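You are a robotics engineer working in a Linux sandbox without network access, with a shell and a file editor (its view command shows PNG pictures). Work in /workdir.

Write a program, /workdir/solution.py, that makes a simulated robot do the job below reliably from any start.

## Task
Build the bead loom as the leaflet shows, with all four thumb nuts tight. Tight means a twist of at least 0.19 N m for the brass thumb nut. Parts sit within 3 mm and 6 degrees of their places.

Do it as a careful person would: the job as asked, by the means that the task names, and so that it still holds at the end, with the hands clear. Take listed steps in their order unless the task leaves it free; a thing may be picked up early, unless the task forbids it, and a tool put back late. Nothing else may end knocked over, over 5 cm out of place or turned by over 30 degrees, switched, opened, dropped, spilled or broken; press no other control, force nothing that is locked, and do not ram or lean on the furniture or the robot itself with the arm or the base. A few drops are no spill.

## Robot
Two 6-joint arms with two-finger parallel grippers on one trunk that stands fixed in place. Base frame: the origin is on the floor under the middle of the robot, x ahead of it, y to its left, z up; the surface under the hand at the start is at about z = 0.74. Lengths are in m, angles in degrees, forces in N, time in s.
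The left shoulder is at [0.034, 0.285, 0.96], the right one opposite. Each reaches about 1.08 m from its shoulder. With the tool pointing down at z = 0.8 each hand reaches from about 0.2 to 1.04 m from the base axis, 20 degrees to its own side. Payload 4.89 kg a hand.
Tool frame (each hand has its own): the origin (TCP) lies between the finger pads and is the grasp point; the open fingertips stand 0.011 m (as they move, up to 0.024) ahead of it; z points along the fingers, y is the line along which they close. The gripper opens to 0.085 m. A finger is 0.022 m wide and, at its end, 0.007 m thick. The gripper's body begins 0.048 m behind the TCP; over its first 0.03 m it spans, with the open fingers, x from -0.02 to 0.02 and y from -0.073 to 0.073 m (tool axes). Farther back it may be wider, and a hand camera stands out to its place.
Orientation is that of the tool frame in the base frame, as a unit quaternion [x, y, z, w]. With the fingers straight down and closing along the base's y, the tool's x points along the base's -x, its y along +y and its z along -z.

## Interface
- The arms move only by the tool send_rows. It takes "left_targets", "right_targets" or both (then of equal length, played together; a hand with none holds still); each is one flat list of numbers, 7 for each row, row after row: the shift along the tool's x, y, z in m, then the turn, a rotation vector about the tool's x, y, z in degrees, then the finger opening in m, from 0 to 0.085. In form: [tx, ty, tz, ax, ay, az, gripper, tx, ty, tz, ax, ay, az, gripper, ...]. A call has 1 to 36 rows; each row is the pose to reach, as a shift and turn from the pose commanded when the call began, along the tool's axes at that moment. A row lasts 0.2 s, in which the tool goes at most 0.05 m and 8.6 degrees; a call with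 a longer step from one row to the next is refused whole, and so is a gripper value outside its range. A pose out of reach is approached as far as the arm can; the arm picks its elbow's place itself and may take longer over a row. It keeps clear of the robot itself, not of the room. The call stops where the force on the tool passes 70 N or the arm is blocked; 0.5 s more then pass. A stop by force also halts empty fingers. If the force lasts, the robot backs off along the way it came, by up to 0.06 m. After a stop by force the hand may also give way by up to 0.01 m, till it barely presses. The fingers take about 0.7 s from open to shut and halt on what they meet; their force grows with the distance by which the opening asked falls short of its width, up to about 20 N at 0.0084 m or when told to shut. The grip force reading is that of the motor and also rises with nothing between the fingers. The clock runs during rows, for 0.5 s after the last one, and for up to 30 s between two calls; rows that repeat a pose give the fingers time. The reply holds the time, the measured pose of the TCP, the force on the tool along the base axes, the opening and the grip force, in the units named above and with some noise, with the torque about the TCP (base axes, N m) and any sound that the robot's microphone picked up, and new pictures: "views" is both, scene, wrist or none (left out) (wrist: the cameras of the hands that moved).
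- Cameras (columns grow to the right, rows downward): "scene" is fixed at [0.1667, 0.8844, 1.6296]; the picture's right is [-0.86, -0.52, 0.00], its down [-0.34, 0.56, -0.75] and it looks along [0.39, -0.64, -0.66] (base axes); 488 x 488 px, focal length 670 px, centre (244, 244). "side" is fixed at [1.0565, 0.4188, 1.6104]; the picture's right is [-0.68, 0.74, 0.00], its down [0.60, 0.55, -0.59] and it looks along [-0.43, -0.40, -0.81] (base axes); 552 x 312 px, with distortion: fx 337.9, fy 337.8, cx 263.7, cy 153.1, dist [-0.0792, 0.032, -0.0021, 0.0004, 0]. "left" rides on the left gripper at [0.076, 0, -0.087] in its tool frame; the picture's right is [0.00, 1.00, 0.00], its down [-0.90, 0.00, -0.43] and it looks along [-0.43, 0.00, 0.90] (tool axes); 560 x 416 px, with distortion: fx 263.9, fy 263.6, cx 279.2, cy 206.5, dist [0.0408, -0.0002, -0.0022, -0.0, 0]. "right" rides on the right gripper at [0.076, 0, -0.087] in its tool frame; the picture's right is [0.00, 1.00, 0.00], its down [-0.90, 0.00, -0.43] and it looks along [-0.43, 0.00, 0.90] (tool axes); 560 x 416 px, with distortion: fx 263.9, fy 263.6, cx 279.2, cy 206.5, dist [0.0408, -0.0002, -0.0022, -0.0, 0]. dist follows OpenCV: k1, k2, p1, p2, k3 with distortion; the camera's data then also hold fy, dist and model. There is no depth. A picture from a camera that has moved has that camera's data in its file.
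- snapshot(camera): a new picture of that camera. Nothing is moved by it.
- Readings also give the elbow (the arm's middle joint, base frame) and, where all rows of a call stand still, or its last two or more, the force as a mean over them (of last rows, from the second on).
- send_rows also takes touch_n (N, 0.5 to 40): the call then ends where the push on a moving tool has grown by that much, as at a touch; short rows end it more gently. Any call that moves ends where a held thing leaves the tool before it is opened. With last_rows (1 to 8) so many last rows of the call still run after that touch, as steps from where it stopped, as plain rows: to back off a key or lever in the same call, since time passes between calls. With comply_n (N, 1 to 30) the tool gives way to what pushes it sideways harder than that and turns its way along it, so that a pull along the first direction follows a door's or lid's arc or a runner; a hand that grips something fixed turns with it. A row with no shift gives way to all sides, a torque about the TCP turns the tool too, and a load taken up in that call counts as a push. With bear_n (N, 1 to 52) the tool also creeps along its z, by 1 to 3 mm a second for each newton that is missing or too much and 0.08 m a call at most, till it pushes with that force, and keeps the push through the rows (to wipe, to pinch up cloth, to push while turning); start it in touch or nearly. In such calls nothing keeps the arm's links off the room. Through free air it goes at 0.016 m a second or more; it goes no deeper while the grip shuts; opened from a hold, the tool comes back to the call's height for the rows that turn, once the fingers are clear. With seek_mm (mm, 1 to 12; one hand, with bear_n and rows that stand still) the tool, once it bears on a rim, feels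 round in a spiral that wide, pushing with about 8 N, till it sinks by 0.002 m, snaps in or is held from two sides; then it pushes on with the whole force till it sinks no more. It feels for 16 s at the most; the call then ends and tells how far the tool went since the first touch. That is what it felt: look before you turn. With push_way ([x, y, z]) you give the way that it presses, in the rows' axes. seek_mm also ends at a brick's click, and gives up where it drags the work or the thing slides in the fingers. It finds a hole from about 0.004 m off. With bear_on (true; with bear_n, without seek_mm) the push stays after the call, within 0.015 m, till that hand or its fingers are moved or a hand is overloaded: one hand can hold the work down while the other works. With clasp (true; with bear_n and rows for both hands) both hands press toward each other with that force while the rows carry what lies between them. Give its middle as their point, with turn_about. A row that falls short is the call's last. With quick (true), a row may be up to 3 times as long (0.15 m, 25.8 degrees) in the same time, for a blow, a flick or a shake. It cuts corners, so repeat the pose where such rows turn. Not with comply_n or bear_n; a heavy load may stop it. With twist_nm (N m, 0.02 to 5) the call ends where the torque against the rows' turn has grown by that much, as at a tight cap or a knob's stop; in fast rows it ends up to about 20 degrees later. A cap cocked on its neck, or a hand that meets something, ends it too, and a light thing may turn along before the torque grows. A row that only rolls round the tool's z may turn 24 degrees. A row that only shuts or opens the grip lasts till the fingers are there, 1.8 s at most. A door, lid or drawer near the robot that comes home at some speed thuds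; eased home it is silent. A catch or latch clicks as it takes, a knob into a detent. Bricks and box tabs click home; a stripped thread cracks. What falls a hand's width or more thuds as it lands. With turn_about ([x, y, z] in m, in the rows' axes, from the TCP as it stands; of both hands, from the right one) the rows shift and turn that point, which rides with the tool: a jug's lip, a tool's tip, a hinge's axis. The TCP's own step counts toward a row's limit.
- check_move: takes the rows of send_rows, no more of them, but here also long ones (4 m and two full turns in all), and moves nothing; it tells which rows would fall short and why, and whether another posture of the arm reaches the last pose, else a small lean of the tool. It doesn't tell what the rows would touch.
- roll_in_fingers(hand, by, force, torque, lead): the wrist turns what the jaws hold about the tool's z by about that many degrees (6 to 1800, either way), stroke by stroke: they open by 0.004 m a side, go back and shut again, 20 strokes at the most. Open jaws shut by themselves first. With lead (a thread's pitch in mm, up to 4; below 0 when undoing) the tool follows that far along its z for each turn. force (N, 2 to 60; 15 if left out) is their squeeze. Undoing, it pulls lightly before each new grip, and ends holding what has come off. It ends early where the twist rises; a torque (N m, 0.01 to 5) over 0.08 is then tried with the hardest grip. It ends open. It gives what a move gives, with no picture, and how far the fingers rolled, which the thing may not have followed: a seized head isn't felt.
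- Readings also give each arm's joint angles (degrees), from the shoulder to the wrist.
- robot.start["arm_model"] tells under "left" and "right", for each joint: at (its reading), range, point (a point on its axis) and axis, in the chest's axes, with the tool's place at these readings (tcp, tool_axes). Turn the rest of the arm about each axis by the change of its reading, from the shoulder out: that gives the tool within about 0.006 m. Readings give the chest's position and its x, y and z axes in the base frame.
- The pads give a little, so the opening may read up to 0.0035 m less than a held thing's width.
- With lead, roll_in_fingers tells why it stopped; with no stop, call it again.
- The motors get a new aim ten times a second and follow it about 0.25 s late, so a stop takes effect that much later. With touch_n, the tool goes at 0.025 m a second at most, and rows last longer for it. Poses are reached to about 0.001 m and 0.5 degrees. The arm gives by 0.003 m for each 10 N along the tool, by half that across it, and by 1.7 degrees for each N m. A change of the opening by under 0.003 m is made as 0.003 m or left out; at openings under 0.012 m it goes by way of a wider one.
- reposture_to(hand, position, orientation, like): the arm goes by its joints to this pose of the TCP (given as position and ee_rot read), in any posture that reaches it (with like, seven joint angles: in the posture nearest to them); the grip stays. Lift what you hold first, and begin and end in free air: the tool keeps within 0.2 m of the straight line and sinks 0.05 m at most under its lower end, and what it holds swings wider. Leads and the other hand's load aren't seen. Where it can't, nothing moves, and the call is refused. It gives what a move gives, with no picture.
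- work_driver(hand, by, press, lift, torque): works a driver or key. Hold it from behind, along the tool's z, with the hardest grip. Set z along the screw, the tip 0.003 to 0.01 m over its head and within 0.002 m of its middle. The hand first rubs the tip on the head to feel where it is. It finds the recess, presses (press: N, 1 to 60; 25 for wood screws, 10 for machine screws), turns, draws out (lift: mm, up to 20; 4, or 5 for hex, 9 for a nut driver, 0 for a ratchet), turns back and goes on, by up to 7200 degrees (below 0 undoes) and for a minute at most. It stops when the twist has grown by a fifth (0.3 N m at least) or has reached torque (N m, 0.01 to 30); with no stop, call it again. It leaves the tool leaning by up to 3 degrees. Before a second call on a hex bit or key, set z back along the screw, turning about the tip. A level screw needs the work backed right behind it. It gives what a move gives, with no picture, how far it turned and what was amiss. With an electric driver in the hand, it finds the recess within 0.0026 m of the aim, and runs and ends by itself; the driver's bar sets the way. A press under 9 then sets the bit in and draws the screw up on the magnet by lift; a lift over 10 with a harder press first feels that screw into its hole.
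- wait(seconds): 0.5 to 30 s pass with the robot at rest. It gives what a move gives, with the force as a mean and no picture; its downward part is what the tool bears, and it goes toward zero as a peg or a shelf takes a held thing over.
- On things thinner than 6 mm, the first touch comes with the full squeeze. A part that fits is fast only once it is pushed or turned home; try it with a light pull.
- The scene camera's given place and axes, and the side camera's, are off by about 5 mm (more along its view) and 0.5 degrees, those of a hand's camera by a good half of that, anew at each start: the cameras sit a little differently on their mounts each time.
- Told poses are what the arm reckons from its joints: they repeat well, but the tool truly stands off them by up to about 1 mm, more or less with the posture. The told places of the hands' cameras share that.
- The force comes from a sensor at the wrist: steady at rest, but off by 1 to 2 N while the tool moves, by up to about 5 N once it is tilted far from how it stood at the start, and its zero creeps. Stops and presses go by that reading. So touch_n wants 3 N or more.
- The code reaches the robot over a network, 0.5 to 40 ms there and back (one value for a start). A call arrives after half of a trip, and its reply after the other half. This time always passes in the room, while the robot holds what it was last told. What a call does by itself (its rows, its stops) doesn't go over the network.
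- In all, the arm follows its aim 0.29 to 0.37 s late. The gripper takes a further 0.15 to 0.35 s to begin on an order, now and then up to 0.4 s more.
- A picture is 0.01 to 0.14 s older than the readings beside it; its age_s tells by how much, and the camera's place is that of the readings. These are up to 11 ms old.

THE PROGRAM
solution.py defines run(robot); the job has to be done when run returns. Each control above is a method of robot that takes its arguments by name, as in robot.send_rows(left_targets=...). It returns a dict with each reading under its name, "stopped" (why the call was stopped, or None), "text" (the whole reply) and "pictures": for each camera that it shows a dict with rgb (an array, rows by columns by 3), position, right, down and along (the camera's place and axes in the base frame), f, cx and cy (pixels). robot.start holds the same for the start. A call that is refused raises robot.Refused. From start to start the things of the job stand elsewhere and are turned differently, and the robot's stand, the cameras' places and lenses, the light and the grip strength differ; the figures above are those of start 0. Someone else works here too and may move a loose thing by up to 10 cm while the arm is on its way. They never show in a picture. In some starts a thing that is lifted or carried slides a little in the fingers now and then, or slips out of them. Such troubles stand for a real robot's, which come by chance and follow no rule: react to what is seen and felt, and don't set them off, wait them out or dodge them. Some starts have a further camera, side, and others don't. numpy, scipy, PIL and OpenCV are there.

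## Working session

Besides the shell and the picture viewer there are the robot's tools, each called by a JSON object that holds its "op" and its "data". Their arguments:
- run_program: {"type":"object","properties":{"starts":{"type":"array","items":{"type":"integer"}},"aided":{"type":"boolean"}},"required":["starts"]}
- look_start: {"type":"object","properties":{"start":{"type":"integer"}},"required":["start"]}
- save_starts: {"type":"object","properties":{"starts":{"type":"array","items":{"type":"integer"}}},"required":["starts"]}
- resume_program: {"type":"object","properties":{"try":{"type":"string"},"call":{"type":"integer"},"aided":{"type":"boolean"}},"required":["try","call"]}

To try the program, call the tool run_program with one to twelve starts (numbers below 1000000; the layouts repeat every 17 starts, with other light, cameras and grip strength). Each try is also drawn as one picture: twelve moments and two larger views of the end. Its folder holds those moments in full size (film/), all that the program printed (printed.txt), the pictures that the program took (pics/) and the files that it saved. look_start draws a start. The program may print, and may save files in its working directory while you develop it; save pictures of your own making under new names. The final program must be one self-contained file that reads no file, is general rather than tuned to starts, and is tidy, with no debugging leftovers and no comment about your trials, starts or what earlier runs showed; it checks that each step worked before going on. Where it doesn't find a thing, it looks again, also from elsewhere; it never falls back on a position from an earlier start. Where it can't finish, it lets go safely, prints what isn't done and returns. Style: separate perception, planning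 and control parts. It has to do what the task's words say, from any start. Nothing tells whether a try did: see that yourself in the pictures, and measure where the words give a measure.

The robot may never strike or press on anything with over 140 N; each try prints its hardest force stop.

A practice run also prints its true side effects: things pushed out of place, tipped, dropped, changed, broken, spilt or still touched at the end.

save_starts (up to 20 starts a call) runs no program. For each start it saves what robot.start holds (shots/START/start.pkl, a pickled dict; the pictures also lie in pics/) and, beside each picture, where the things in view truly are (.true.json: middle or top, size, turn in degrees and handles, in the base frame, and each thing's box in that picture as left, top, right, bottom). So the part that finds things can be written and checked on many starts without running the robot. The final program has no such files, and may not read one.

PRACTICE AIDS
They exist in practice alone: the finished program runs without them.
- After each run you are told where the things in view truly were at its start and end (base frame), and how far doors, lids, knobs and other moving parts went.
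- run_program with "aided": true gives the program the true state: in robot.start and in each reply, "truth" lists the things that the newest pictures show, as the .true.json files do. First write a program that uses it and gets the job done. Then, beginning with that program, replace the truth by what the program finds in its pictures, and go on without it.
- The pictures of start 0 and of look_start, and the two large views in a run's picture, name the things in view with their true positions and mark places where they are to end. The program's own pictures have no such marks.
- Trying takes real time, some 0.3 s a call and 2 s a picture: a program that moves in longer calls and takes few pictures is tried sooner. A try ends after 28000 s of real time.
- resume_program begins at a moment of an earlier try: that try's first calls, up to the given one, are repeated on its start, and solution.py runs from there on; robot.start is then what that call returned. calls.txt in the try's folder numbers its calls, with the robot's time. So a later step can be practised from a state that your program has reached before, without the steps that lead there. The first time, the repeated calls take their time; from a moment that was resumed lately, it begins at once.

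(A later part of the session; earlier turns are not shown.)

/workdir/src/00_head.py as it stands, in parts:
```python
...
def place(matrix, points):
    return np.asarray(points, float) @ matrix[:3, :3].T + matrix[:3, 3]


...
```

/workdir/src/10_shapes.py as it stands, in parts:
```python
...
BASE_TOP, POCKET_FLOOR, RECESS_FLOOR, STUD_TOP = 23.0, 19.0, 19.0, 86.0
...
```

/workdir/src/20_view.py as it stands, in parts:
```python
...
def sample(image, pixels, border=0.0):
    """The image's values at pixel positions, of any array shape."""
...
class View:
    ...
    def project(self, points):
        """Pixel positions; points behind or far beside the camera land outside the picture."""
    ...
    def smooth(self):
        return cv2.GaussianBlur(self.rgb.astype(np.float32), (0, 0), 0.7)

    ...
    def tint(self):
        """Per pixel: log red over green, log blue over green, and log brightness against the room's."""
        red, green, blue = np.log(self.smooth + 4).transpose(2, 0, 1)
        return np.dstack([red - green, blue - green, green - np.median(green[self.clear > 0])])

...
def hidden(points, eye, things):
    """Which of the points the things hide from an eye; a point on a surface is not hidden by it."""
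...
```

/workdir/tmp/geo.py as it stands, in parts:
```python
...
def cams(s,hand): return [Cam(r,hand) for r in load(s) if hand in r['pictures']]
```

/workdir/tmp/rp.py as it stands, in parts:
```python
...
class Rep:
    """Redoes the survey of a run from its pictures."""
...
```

View /workdir/tmp/m_026_start42.png

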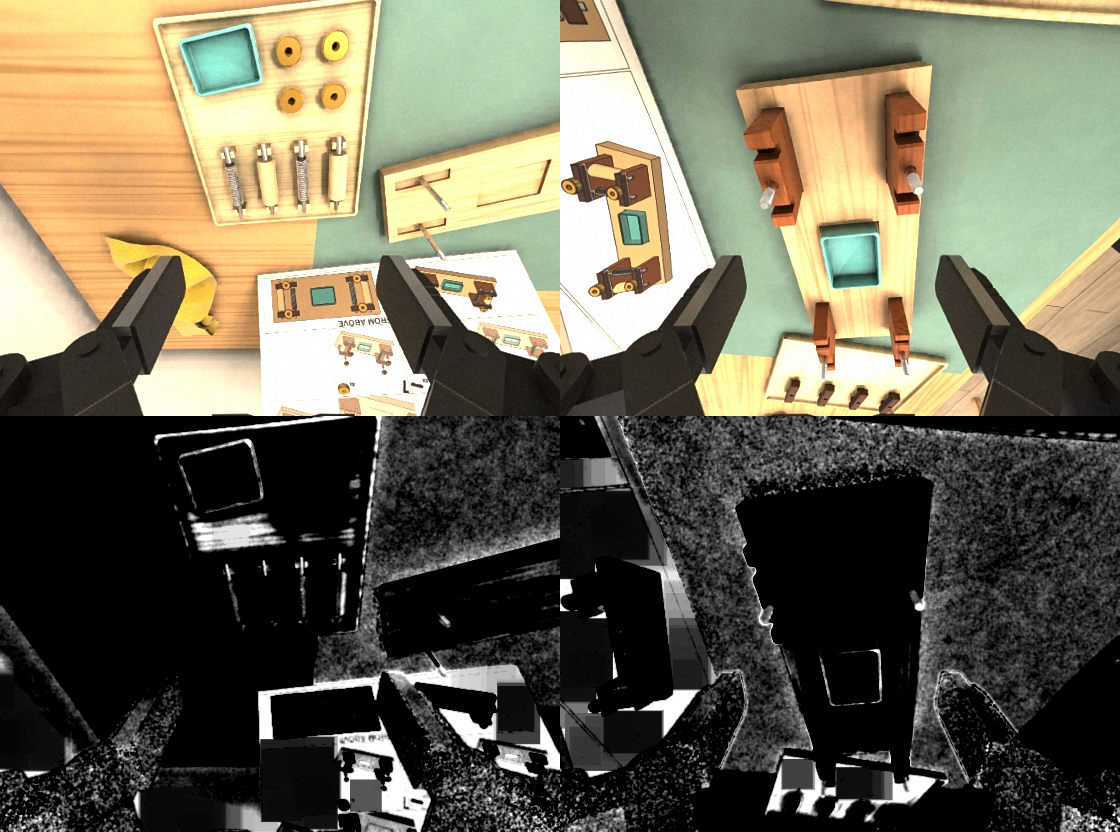

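View /workdir/tmp/m_026_start37.png

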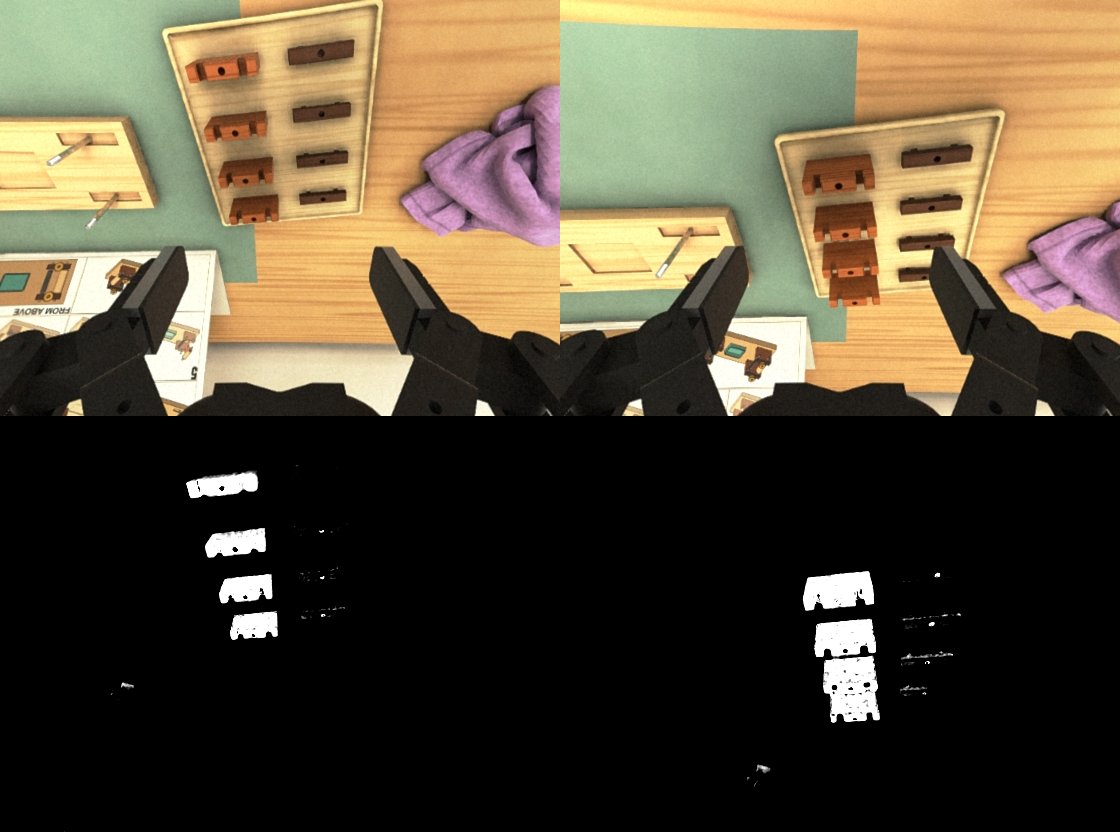

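```bash
cd /workdir && cat > tmp/w2.py <<'E'
exec(open('/workdir/tmp/rp.py').read())
for run in sys.argv[1:]:
    r=Rep(run,False)
    pickle.dump(dict(cams={k:(c.error,c.bias) for k,c in r.cams.items()}),open(f'tmp/cal_{run}.pkl','wb'))
    for side,V in r.cal.items():
        base=r.w.base; along=np.linspace(-140,140,29); out=[]
        for across,z in (((-20,-10,0,10,20),BASE_TOP),((-90,-80,80,90),0)):
            P=place(base.pose,[(x,y,z) for x in along for y in across]); T=[];C=[]
            for v in V:
                px=v.project(P); ok=(sample(v.clear,px)>.99)&~hidden(P,v.eye,[base]); T.append(sample(v.tint,px[ok])[:,:2]); C.append(sample(v.smooth,px[ok]))
            T=np.vstack(T);C=np.vstack(C); out+=[np.median(T,0),np.median(C,0).round(),round(float((C.max(1)>248).mean()),2)]
        v=V[0]; fin=(v.clear<.5)&(v.smooth[...,1]>20)&(v.smooth[...,1]<70); fin[:300]=0
        print(run[-7:],side[0],*out,'w-m',out[0]-out[3],'fing',np.median(v.tint[fin][:,:2],0),flush=True)
E
export OMP_NUM_THREADS=1; (python tmp/w2.py 026_start3{4,5,6,7,8} > tmp/a.txt & python tmp/w2.py 026_start{39,40,41,42,43} > tmp/b.txt; wait); cat tmp/a.txt tmp/b.txt
```

```text
start34 l [ 0.27 -0.39] [217. 164. 110.] 0.02 [-0.13 -0.19] [105. 120. 100.] 0.0 w-m [ 0.4  -0.21] fing [ 0.08 -0.13]
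start34 r [ 0.19 -0.39] [230. 191. 126.] 0.12 [-0.16 -0.17] [115. 135. 114.] 0.0 w-m [ 0.35 -0.23] fing [ 0.04 -0.09]
start35 l [ 0.26 -0.34] [180. 138.  97.] 0.0 [-0.14 -0.14] [84. 97. 84.] 0.0 w-m [ 0.4 -0.2] fing [ 0.09 -0.14]
start35 r [ 0.2  -0.33] [194. 159. 113.] 0.0 [-0.2  -0.11] [ 93. 114. 101.] 0.0 w-m [ 0.4  -0.22] fing [ 0.04 -0.12]
start36 l [ 0.3  -0.37] [194. 141.  96.] 0.0 [-0.1  -0.17] [ 99. 109.  93.] 0.0 w-m [ 0.4 -0.2] fing [ 0.13 -0.13]
start36 r [ 0.23 -0.39] [218. 171. 113.] 0.0 [-0.13 -0.17] [105. 121. 102.] 0.0 w-m [ 0.37 -0.22] fing [ 0.08 -0.12]
start37 l [ 0.25 -0.43] [237. 185. 120.] 0.18 [-0.13 -0.21] [114. 130. 105.] 0.0 w-m [ 0.38 -0.22] fing [ 0.07 -0.16]
start37 r [ 0.08 -0.45] [254. 234. 145.] 0.92 [-0.07 -0.24] [153. 164. 129.] 0.0 w-m [ 0.15 -0.21] fing [ 0.13 -0.18]
start38 l [ 0.23 -0.44] [221. 175. 112.] 0.0 [-0.13 -0.22] [109. 125. 100.] 0.0 w-m [ 0.36 -0.22] fing [ 0.09 -0.16]
start38 r [ 0.12 -0.4 ] [250. 220. 145.] 0.55 [-0.16 -0.18] [135. 157. 131.] 0.0 w-m [ 0.28 -0.22] fing [ 0.05 -0.11]
start39 l [ 0.31 -0.44] [217. 158. 101.] 0.1 [-0.08 -0.22] [111. 121.  96.] 0.0 w-m [ 0.4  -0.21] fing [ 0.12 -0.17]
start39 r [ 0.24 -0.45] [240. 187. 117.] 0.18 [-0.09 -0.22] [123. 134. 107.] 0.0 w-m [ 0.32 -0.23] fing [ 0.12 -0.17]
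start40 l [ 0.31 -0.49] [231. 168. 101.] 0.06 [-0.03 -0.27] [117. 120.  92.] 0.0 w-m [ 0.34 -0.23] fing [ 0.21 -0.25]
start40 r [ 0.08 -0.45] [254. 235. 148.] 0.98 [-0.09 -0.24] [157. 172. 133.] 0.0 w-m [ 0.17 -0.21] fing [ 0.13 -0.2 ]
start41 l [ 0.2  -0.39] [219. 178. 119.] 0.0 [-0.14 -0.17] [109. 126. 106.] 0.0 w-m [ 0.34 -0.22] fing [ 0.09 -0.14]
start41 r [ 0.16 -0.37] [239. 204. 138.] 0.25 [-0.13 -0.16] [128. 146. 124.] 0.0 w-m [ 0.28 -0.22] fing [ 0.09 -0.12]
start42 l [ 0.24 -0.39] [244. 191. 128.] 0.37 [-0.12 -0.17] [116. 132. 111.] 0.0 w-m [ 0.36 -0.22] fing [ 0.12 -0.15]
start42 r [ 0.   -0.34] [254. 253. 179.] 0.99 [-0.13 -0.17] [167. 190. 161.] 0.0 w-m [ 0.13 -0.17] fing [ 0.09 -0.15]
start43 l [ 0.3 -0.4] [197. 142.  94.] 0.0 [-0.11 -0.2 ] [ 93. 104.  85.] 0.0 w-m [ 0.41 -0.2 ] fing [ 0.08 -0.14]
start43 r [ 0.24 -0.38] [202. 156. 105.] 0.0 [-0.16 -0.17] [ 96. 113.  95.] 0.0 w-m [ 0.4  -0.21] fing [ 0.01 -0.1 ]
```

{"op": "save_starts", "data": {"starts": [100,101,102,103,104,105,106,107,108,109,110,111,112,113,114,115,116,117,118,119]}}

```text
shots/100: start.pkl, pics/000_scene.true.json, pics/000_right.true.json, pics/000_left.true.json, pics/000_side.true.json
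shots/101: start.pkl, pics/000_scene.true.json, pics/000_right.true.json, pics/000_left.true.json, pics/000_side.true.json
shots/102: start.pkl, pics/000_scene.true.json, pics/000_right.true.json, pics/000_left.true.json, pics/000_side.true.json
shots/103: start.pkl, pics/000_scene.true.json, pics/000_right.true.json, pics/000_left.true.json, pics/000_side.true.json
shots/104: start.pkl, pics/000_scene.true.json, pics/000_right.true.json, pics/000_left.true.json, pics/000_side.true.json
shots/105: start.pkl, pics/000_scene.true.json, pics/000_right.true.json, pics/000_left.true.json, pics/000_side.true.json
shots/106: start.pkl, pics/000_scene.true.json, pics/000_right.true.json, pics/000_left.true.json, pics/000_side.true.json
shots/107: start.pkl, pics/000_scene.true.json, pics/000_right.true.json, pics/000_left.true.json, pics/000_side.true.json
shots/108: start.pkl, pics/000_scene.true.json, pics/000_right.true.json, pics/000_left.true.json, pics/000_side.true.json
shots/109: start.pkl, pics/000_scene.true.json, pics/000_right.true.json, pics/000_left.true.json, pics/000_side.true.json
shots/110: start.pkl, pics/000_scene.true.json, pics/000_right.true.json, pics/000_left.true.json, pics/000_side.true.json
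shots/111: start.pkl, pics/000_scene.true.json, pics/000_right.true.json, pics/000_left.true.json, pics/000_side.true.json
shots/112: start.pkl, pics/000_scene.true.json, pics/000_right.true.json, pics/000_left.true.json, pics/000_side.true.json
shots/113: start.pkl, pics/000_scene.true.json, pics/000_right.true.json, pics/000_left.true.json, pics/000_side.true.json
shots/114: start.pkl, pics/000_scene.true.json, pics/000_right.true.json, pics/000_left.true.json, pics/000_side.true.json
shots/115: start.pkl, pics/000_scene.true.json, pics/000_right.true.json, pics/000_left.true.json, pics/000_side.true.json
shots/116: start.pkl, pics/000_scene.true.json, pics/000_right.true.json, pics/000_left.true.json, pics/000_side.true.json
shots/117: start.pkl, pics/000_scene.true.json, pics/000_right.true.json, pics/000_left.true.json, pics/000_side.true.json
shots/118: start.pkl, pics/000_scene.true.json, pics/000_right.true.json, pics/000_left.true.json, pics/000_side.true.json
shots/119: start.pkl, pics/000_scene.true.json, pics/000_right.true.json, pics/000_left.true.json, pics/000_side.true.json
```

```bash
cd /workdir && wc -l src/*.py
```

```text
   152 src/00_head.py
   290 src/10_shapes.py
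   332 src/20_view.py
   272 src/30_search.py
   142 src/35_world.py
    85 src/40_reach.py
   335 src/45_plan.py
    97 src/50_arm.py
   413 src/60_build.py
  2118 total
```

```bash
cd /workdir && cat src/00_head.py src/20_view.py
```

```text
"""Builds the bead loom: cheeks, dish, spring bars, rollers, keepers and four tight thumb nuts.

Lengths are in millimetres and angles in degrees, except at the robot's own interface.
A pose is a 4 x 4 matrix that takes points from a thing's own frame to the base frame.
"""
import collections
import functools
import itertools
import math

import cv2
import numpy as np
from scipy import ndimage
from scipy.spatial import cKDTree
from scipy.spatial.transform import Rotation

X, Y, Z = np.eye(3)


# ============================================================================ geometry

def pose(position=(0, 0, 0), rotation=None):
    matrix = np.eye(4)
    matrix[:3, 3] = position
    if rotation is not None:
        matrix[:3, :3] = rotation
    return matrix


def turn(axis, degrees):
    return Rotation.from_rotvec(np.asarray(axis, float) * math.radians(degrees)).as_matrix()


def inverse(matrix):
    return pose(-matrix[:3, :3].T @ matrix[:3, 3], matrix[:3, :3].T)


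def place(matrix, points):
    return np.asarray(points, float) @ matrix[:3, :3].T + matrix[:3, 3]


def unit(vectors):
    vectors = np.asarray(vectors, float)
    return vectors / np.maximum(np.linalg.norm(vectors, axis=-1, keepdims=True), 1e-12)


def heading(vector):
    return math.degrees(math.atan2(vector[1], vector[0]))


def wrap(degrees, period=360.0):
    return (degrees + period / 2) % period - period / 2


def angle_between(a, b):
    return math.degrees(math.acos(np.clip(np.dot(unit(a), unit(b)), -1, 1)))


def twist_pose(twist):
    """The small motion that six numbers give: a shift, then a rotation vector in radians."""
    return pose(twist[:3], Rotation.from_rotvec(twist[3:]).as_matrix())


def pose_twist(matrix):
    return np.r_[matrix[:3, 3], Rotation.from_matrix(matrix[:3, :3]).as_rotvec()]


def gap_between(start, end):
    """The distance and the angle from one pose to another."""
    twist = pose_twist(inverse(start) @ end)
    return np.linalg.norm(twist[:3]), math.degrees(np.linalg.norm(twist[3:]))


def shifted(matrix, shift):
    return pose(shift) @ matrix


def lifted(matrix, height):
    return shifted(matrix, height * Z)


def align(a, b):
    """The least rotation that takes direction a to direction b."""
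    axis = np.cross(unit(a), unit(b))
    if np.linalg.norm(axis) < 1e-9:
        axis = np.cross(a, X if abs(unit(a)[0]) < 0.9 else Y)
    return turn(unit(axis), angle_between(a, b))


def signed_distance(*beyond):
    """The distance to a solid, below zero inside it, from how far points lie beyond it in each of its directions."""
    beyond = np.array(beyond)
    return np.sqrt((np.maximum(beyond, 0) ** 2).sum(0)) + np.minimum(beyond.max(0), 0)


class Box:
    def __init__(self, low, high):
        self.low, self.high = np.minimum(low, high).astype(float), np.maximum(low, high).astype(float)

    def span(self, eye, rays):
        """Where eye + t * ray enters and leaves the solid."""
        rays = np.where(np.abs(rays) < 1e-9, 1e-9, rays)
        a, b = (self.low - eye) / rays, (self.high - eye) / rays
        return np.minimum(a, b).max(1), np.maximum(a, b).min(1)

    def distance(self, points):
        return signed_distance(*(np.maximum(low - along, along - high)
                                 for low, high, along in zip(self.low, self.high, points.T)))

    def corners(self):
        return np.array(list(itertools.product(*zip(self.low, self.high))))

    def shell(self):
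        """Points all over the faces, closer together on a small box."""
        step = np.clip((self.high - self.low).max() / 11, 3, 12)
        axes = [np.linspace(low, high, 1 + math.ceil((high - low) / step)) for low, high in zip(self.low, self.high)]
        points = np.stack(np.meshgrid(*axes), -1).reshape(-1, 3)
        return points[self.distance(points) > -0.01]


class Cylinder:
    """A round solid along z."""

    def __init__(self, radius, low, high, at=(0, 0)):
        self.radius, self.low, self.high, self.at = radius, low, high, np.array(at, float)

    def span(self, eye, rays):
        rays = np.where(np.abs(rays) < 1e-6, 1e-6, rays)
        flat, start = rays[:, :2], eye[..., :2] - self.at
        a, b = (flat ** 2).sum(1), (flat * start).sum(1)
        root = b * b - a * ((start ** 2).sum(-1) - self.radius ** 2)
        half = np.sqrt(np.maximum(root, 0))
        c, d = (self.low - eye[..., 2]) / rays[:, 2], (self.high - eye[..., 2]) / rays[:, 2]
        enter = np.maximum((-b - half) / a, np.minimum(c, d))
        leave = np.minimum((-b + half) / a, np.maximum(c, d))
        return np.where(root > 0, enter, np.inf), leave

    def distance(self, points):
        x, y, z = points.T
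        return signed_distance(np.hypot(x - self.at[0], y - self.at[1]) - self.radius,
                               np.maximum(self.low - z, z - self.high))

    def corners(self, rings=2):
        rim = np.linspace(0, 2 * np.pi, 16, endpoint=False)
        ring = self.at + self.radius * np.c_[np.cos(rim), np.sin(rim)]
        return np.vstack([np.c_[ring, np.full(16, z)] for z in np.linspace(self.low, self.high, rings)])

    def shell(self):
        return self.corners(1 + math.ceil((self.high - self.low) / 5))


# ============================================================================ perception: pictures

HUE_GAIN, STEEL_GAIN = 3.0, 300.0


def ramp(values, zero, one):
    return np.clip((values - zero) / (one - zero), 0, 1)


def sample(image, pixels, border=0.0):
    """The image's values at pixel positions, of any array shape."""
    flat = np.asarray(pixels, np.float32).reshape(-1, 2)
    grid = np.pad(flat, ((0, -len(flat) % 1000), (0, 0))).reshape(-1, 1000, 2)
    if not len(flat):
        return np.zeros(pixels.shape[:-1] + image.shape[2:], np.float32)
    values = cv2.remap(image, grid, None, cv2.INTER_LINEAR, borderValue=(border,) * 4)
    return values.reshape((-1,) + image.shape[2:])[:len(flat)].reshape(pixels.shape[:-1] + image.shape[2:])


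class Camera:
    """What is learnt about a hand's camera: how it and its arm stand off their told places, and its colour cast."""

    def __init__(self):
        self.error, self.bias = np.eye(4), np.zeros(3)
        self.cast = np.array([0.04, -0.29])


def told_camera_pose(picture):
    left, _, right = np.linalg.svd(np.c_[picture['right'], picture['down'], picture['along']])
    return pose(1000 * np.asarray(picture['position']), left @ right)


class View:
    """One picture of a hand's camera."""

    def __init__(self, picture, camera, opening):
        self.camera, self.opening = camera, opening
        self.told = told_camera_pose(picture)
        self.hand_shape = hand_shape(opening)
        self.focal = np.array([picture['f'], picture.get('fy', picture['f'])], float)
        self.centre = np.array([picture['cx'], picture['cy']], float)
        self.distortion = np.asarray(picture.get('dist', np.zeros(5)), float)
        self.rgb = np.asarray(picture['rgb'])
        self.size = np.array(self.rgb.shape[1::-1])
        self.materials = {}

    @property
    def pose(self):
        return shifted(self.told, self.camera.bias) @ self.camera.error

    @property
    def tool(self):
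        return shifted(self.told, self.camera.bias) @ inverse(CAMERA_MOUNT)

    @property
    def hand(self):
        return Thing(self.hand_shape, self.tool)

    @property
    def eye(self):
        return self.pose[:3, 3]

    def project(self, points):
        """Pixel positions; points behind or far beside the camera land outside the picture."""
        local = place(inverse(self.pose), points)
        depth = np.maximum(local[..., 2], 1e-3)
        x, y = np.clip(local[..., 0] / depth, -3, 3), np.clip(local[..., 1] / depth, -3, 3)
        k1, k2, p1, p2, k3 = self.distortion
        r2 = x * x + y * y
        radial = 1 + r2 * (k1 + r2 * (k2 + r2 * k3))
        bent = np.stack([x * radial + 2 * p1 * x * y + p2 * (r2 + 2 * x * x),
                         y * radial + p1 * (r2 + 2 * y * y) + 2 * p2 * x * y], -1)
        return bent * self.focal + self.centre

    def inside(self, pixels, margin=5):
        return ((pixels > margin) & (pixels < self.size - 1 - margin)).all(-1)

    def smooth(self):
        return cv2.GaussianBlur(self.rgb.astype(np.float32), (0, 0), 0.7)

    def slopes(self):
        """Changes along columns and rows: of colour, where hue counts more than mere shade, and last of blueness."""
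        hue = (self.smooth + 10) / np.linalg.norm(self.smooth + 10, axis=2, keepdims=True)
        blueness = np.log(self.smooth + 8) @ np.float32((0.4, -1.4, 1.0))
        slopes = []
        for way in ((1, 0), (0, 1)):
            colour, blue = (cv2.Scharr(image, cv2.CV_32F, *way) / 32 for image in (self.smooth, blueness))
            shade = hue * (colour * hue).sum(2, keepdims=True)
            slopes.append(np.dstack([HUE_GAIN * (colour - shade) + 0.9 * shade, STEEL_GAIN * blue]))
        return slopes

    def clear(self):
        """1 where the picture shows the room, 0 where the hand is in the way."""
        return self.beside([self.hand])

    def beside(self, things):
        """1 where the picture shows none of the things, else 0."""
        mask = np.zeros(self.rgb.shape[:2], np.uint8)
        for thing in things:
            for solid in thing.shape.solids:
                points = place(thing.pose, solid.shell)
                points = points[(points - self.eye) @ self.pose[:3, 2] > 5]
                if len(points):
                    cv2.fillConvexPoly(mask, cv2.convexHull(np.round(self.project(points)).astype(np.int32)), 1)
        return 1 - cv2.dilate(mask, np.ones((7, 7), np.uint8)).astype(np.float32)

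    def tint(self):
        """Per pixel: log red over green, log blue over green, and log brightness against the room's."""
        red, green, blue = np.log(self.smooth + 4).transpose(2, 0, 1)
        return np.dstack([red - green, blue - green, green - np.median(green[self.clear > 0])])

    def material(self, name):
        """How much each pixel looks like a material, from 0 to 1."""
        key = (name, *self.camera.cast)
        if key not in self.materials:
            self.materials[key] = self.classify(name)
        return self.materials[key]

    def classify(self, name):
        red, blue, light = (self.tint - np.r_[self.camera.cast, 0]).astype(np.float32).transpose(2, 0, 1)
        cool = blue + 0.6 * red
        return {
            'mat': lambda: ramp(red, -0.02, -0.09) * ramp(red, -0.36, -0.28) * ramp(cool, 0.14, 0.08),
            'table': lambda: ramp(red - blue, 0.25, 0.35),
            'paper': lambda: cv2.morphologyEx(
                cv2.medianBlur(ramp(np.abs(red), 0.12, 0.07) * ramp(blue, 0.04, 0.1) * ramp(light, -0.15, 0.05), 3),
                cv2.MORPH_CLOSE, np.ones((45, 45), np.uint8)),
            'red wood': lambda: ramp(red, 0.37, 0.47) * ramp(cool, -0.2, -0.1) * ramp(blue, -0.03, -0.11),
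            'dark wood': lambda: ramp(light, -0.4, -0.75) * ramp(cool, 0.08, 0.16) * ramp(red, 0.12, 0.22)
            * ramp(blue, -0.2, -0.1),
            'teal': lambda: ramp(red - 0.5 * blue, -0.27, -0.36),
            'brass': lambda: ramp(cool, -0.12, -0.24),
            'steel': lambda: cv2.morphologyEx(ramp(cool, 0.05, 0.15) * ramp(red, 0.26, 0.16) * ramp(red, -0.2, -0.1),
                                              cv2.MORPH_TOPHAT, np.ones((29, 29), np.uint8)),
        }[name]()


def hidden(points, eye, things):
    """Which of the points the things hide from an eye; a point on a surface is not hidden by it."""
    covered = np.zeros(len(points), bool)
    if not len(points):
        return covered
    reach = np.linalg.norm(points - eye, axis=1)
    rays = (points - eye) / reach[:, None]
    for thing in things:
        toward = thing.position - eye
        along = rays @ toward
        near = np.flatnonzero((toward @ toward - along ** 2 < thing.shape.radius ** 2)
                              & (along - thing.shape.radius < reach) & ~covered)
        if len(near):
            local_eye, local_rays = place(inverse(thing.pose), eye), rays[near] @ thing.pose[:3, :3]
            for solid in thing.shape.opaque:
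                enter, leave = solid.span(local_eye, local_rays)
                covered[near] |= (np.minimum(leave, reach[near]) - enter > 3.0) & (leave > 0) \
                    | (leave - enter > 0.3) & (leave > 0) & (enter < reach[near] - 8)
    return covered


def crowded(pixels, along, points, tangents, outer, gap=2.8):
    """Which samples lie too close to another edge in the picture to be told from it."""
    pairs = cKDTree(pixels).query_pairs(5.0, output_type='ndarray')
    i, j = np.vstack([pairs, pairs[:, ::-1]]).T
    apart = pixels[j] - pixels[i]
    across = np.abs(apart[:, 0] * along[i, 1] - apart[:, 1] * along[i, 0])
    other_edge = np.linalg.norm(np.cross(points[j] - points[i], tangents[i]), axis=1) > 0.75
    other_edge &= np.abs((tangents[i] * tangents[j]).sum(1)) > 0.97
    clash = (across < gap) & (np.abs((along[i] * along[j]).sum(1)) > 0.8) & other_edge & (outer[j] | ~outer[i])
    return np.isin(np.arange(len(pixels)), i[clash])


class Edges:
    """The edge samples of a thing that a view should show, and where it does show them."""

    def __init__(self, thing, view, blockers):
        eye = place(inverse(thing.pose), view.eye)
        rows = thing.shape.edges(eye)
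        sight = unit(eye - rows[:, :3])
        facing = np.c_[(sight * rows[:, 6:9]).sum(1), (sight * rows[:, 9:12]).sum(1)]
        points = place(thing.pose, rows[:, :3])
        keep = (facing.max(1) > 0.03) & (np.abs((sight * rows[:, 3:6]).sum(1)) < 0.93)
        keep &= view.inside(view.project(points)) & ((rows[:, 12] != STEEL) | (facing.min(1) < 0.03))
        keep[keep] = ~hidden(points[keep], view.eye, [thing] + blockers)
        rows, points, outer = rows[keep], points[keep], facing[keep].min(1) < 0.03
        pixels = view.project(points)
        along = unit(view.project(points + 0.1 * rows[:, 3:6] @ thing.pose[:3, :3].T) - pixels)
        keep = ~crowded(pixels, along, rows[:, :3], rows[:, 3:6], outer) if len(rows) else np.zeros(0, bool)
        rows, self.view, self.along, self.pixels = rows[keep], view, along[keep], pixels[keep]
        self.local, self.kind = rows[:, :3], rows[:, 12:]
        self.plain = np.where(outer[keep] | (rows[:, 12] == HOLLOW), 1.0, 0.3)
        self.normal = np.c_[-self.along[:, 1], self.along[:, 0]]
        away = rows[:, 9:12] + (self.kind == STEEL) * rows[:, 6:9]
        away = view.project(place(thing.pose, self.local + 0.1 * away)) - self.pixels
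        self.falling = -np.sign((away * self.normal).sum(1, keepdims=True))

    def measure(self, reach):
        """Finds the likeliest step of colour across each sample, within a reach in pixels."""
        steps = np.arange(-reach - 0.5, reach + 0.6, 0.25)
        line = self.pixels[:, None] + steps[None, :, None] * self.normal[:, None]
        slope = sum(sample(image, line + side * self.along[:, None]) * self.normal[:, None, k:k + 1]
                    for side in (-1, 0, 1) for k, image in enumerate(self.view.slopes)) / 3
        strength = np.linalg.norm(slope[..., :3], axis=2)
        strength *= np.where((self.kind == HOLLOW) & (self.falling * slope[..., :3].sum(2) < 0), 0.3, 1)
        strength = np.where(self.kind == STEEL, self.falling * slope[..., 3], strength)
        strength = ndimage.gaussian_filter1d(strength, 1.6, axis=1)
        middle = strength[:, 1:-1]
        peaks = (middle > np.maximum(strength[:, :-2], 0)) & (middle >= strength[:, 2:])
        score = peaks * middle * np.exp(-0.5 * (steps[1:-1] / (0.7 * reach)) ** 2)
        row, best = np.arange(len(score)), score.argmax(1) + 1
        before, peak, after = (strength[row, best + k] for k in (-1, 0, 1))
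        self.offset = steps[best] + 0.125 * (before - after) / np.minimum(before - 2 * peak + after, -1e-6)
        self.weight = ramp(peak, 3, 14) * peaks[row, best - 1]
        self.found = self.pixels + self.offset[:, None] * self.normal
        return self

    def misfit(self, where):
        """Residuals in pixels at a pose, the points, and how the residuals grow as the points move."""
        points = place(where, self.local)
        pixels = self.view.project(points)
        gradient = np.stack([((self.view.project(points + 0.01 * axis) - pixels) * self.normal).sum(1) / 0.01
                             for axis in (X, Y, Z)], 1)
        return ((pixels - self.found) * self.normal).sum(1), points, gradient

    def agreement(self):
        return self.weight * np.exp(-0.5 * (self.offset / np.where(self.kind[:, 0] == STEEL, 1.5, 0.8)) ** 2)


def motion_rows(points, gradient, frame):
    """How residuals grow as their points shift along and turn about the axes of a frame."""
    return np.c_[gradient @ frame[:3, :3], np.cross(points - frame[:3, 3], gradient) @ frame[:3, :3]]


def robust_weights(residual, weight, reach):
    return weight / (1 + (residual / max(0.45, reach / 4)) ** 2) / 0.6 ** 2


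def looseness(shift, degrees):
    """Spreads of a pose: along, then about, the axes of the frame that a fit is given."""
    return np.r_[np.broadcast_to(shift, 3), np.radians(np.broadcast_to(degrees, 3))]


FLAT = looseness((10, 10, 0.05), (0.02, 0.02, 20))
UPRIGHT = looseness(10, (0.02, 0.02, 20))
FREE = looseness(10, 20)
BETWEEN_PADS = looseness((0.2, 0.2, 4), (0.2, 10, 0.3))


def fit(thing, views, others=(), spread=FLAT, reaches=(5, 3, 2, 1.5), axes=None):
    """Moves a thing so that its edges lie on those of the views."""
    frame = pose(thing.position, axes)
    held, twist = inverse(frame) @ thing.pose, np.zeros(6)
    for reach in reaches:
        seen = [Edges(thing, view, [view.hand, *others]).measure(reach) for view in views]
        for _ in range(3):
            normal, pull = np.diag(spread ** -2.0), -twist / spread ** 2
            for edges in seen:
                residual, points, gradient = edges.misfit(thing.pose)
                rows = motion_rows(points, gradient, pose(thing.position, axes))
                weight = robust_weights(residual, edges.weight, reach)
                normal, pull = normal + rows.T @ (rows * weight[:, None]), pull - rows.T @ (residual * weight)
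            twist = twist + np.linalg.solve(normal, pull)
            thing.pose = frame @ twist_pose(twist) @ held
    return Match(thing, views, others)


class Match:
    """How well the views bear out a thing at its pose."""

    def __init__(self, thing, views, others=()):
        seen = [Edges(thing, view, [view.hand, *others]).measure(2) for view in views]
        agreed = sum(edges.agreement() @ edges.plain for edges in seen)
        self.shown = sum(edges.plain.sum() for edges in seen)
        self.share = agreed / max(self.shown, 15)
        self.evidence = agreed - 0.35 * self.shown


def rough_camera_shift(views):
    """The shift of a camera on its hand that best lays the edges of the finger pads on edges of the views."""
    across = np.arange(-9, 9.1, 0.75)
    shifts = np.array(list(itertools.product(across, across, np.arange(-13.5, 14, 1.5))))
    score = -0.1 * (shifts ** 2) @ (1, 1, 0.4)
    for view in views:
        edges = Edges(Thing(pads_shape(view.opening), view.tool), view, [])
        pixels = view.project(place(view.tool, edges.local) - (shifts @ view.pose[:3, :3].T)[:, None])
        slope = sum(sample(image, pixels) * edges.normal[:, k:k + 1] for k, image in enumerate(view.slopes))
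        score += ramp(np.linalg.norm(slope[..., :3], axis=2), 1, 10).sum(1)
    return shifts[score.argmax()]


def calibrate(camera, views, base, reaches=(9, 6, 4, 3, 2, 1.5)):
    """Finds how a camera sits on its hand, from the finger pads and from the base in several views."""
    spread = np.r_[looseness((20, 20, 5), (0.05, 0.05, 10)), looseness(4, 0.3)]
    start, twist = base.pose, np.zeros(12)
    camera.error = np.eye(4)
    twist[6:9] = rough_camera_shift(views)
    camera.error = twist_pose(twist[6:])
    pads = [Thing(pads_shape(view.opening), view.tool) for view in views]
    for reach in reaches:
        seen = [(base, Edges(base, view, [view.hand]).measure(reach)) for view in views]
        seen += [(pad, Edges(pad, view, []).measure(min(3, 1.5 * reach))) for pad, view in zip(pads, views)]
        for _ in range(3):
            normal, pull = np.diag(spread ** -2.0), -twist / spread ** 2
            for thing, edges in seen:
                residual, points, gradient = edges.misfit(thing.pose)
                rows = np.c_[motion_rows(points, gradient, base.pose) * (thing is base),
                             -motion_rows(points, gradient, edges.view.pose)]
                weight = robust_weights(residual, edges.weight, reach) * (1 if thing is base else 0.5)
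                normal, pull = normal + rows.T @ (rows * weight[:, None]), pull - rows.T @ (residual * weight)
            twist = twist + np.linalg.solve(normal, pull)
            base.pose, camera.error = start @ twist_pose(twist[:6]), twist_pose(twist[6:])
    return Match(base, views)


def balance_colours(camera, views, base):
    """Takes the camera's colour cast from the base's wood and the mat round it."""
    along = np.linspace(-140, 140, 29)
    tints = []
    for across, z in (((-20, -10, 0, 10, 20), BASE_TOP), ((-90, -80, 80, 90), 0)):
        points = place(base.pose, [(x, y, z) for x in along for y in across])
        found = []
        for view in views:
            pixels = view.project(points)
            shown = (sample(view.clear, pixels) > 0.99) & ~hidden(points, view.eye, [base])
            found.append(sample(view.tint, pixels[shown])[:, :2])
        tints.append(np.median(np.vstack(found), axis=0))
    wood, mat = tints
    camera.cast = (wood + mat) / 2 if wood[0] - mat[0] > 0.18 else wood - (0.16, -0.11)
```

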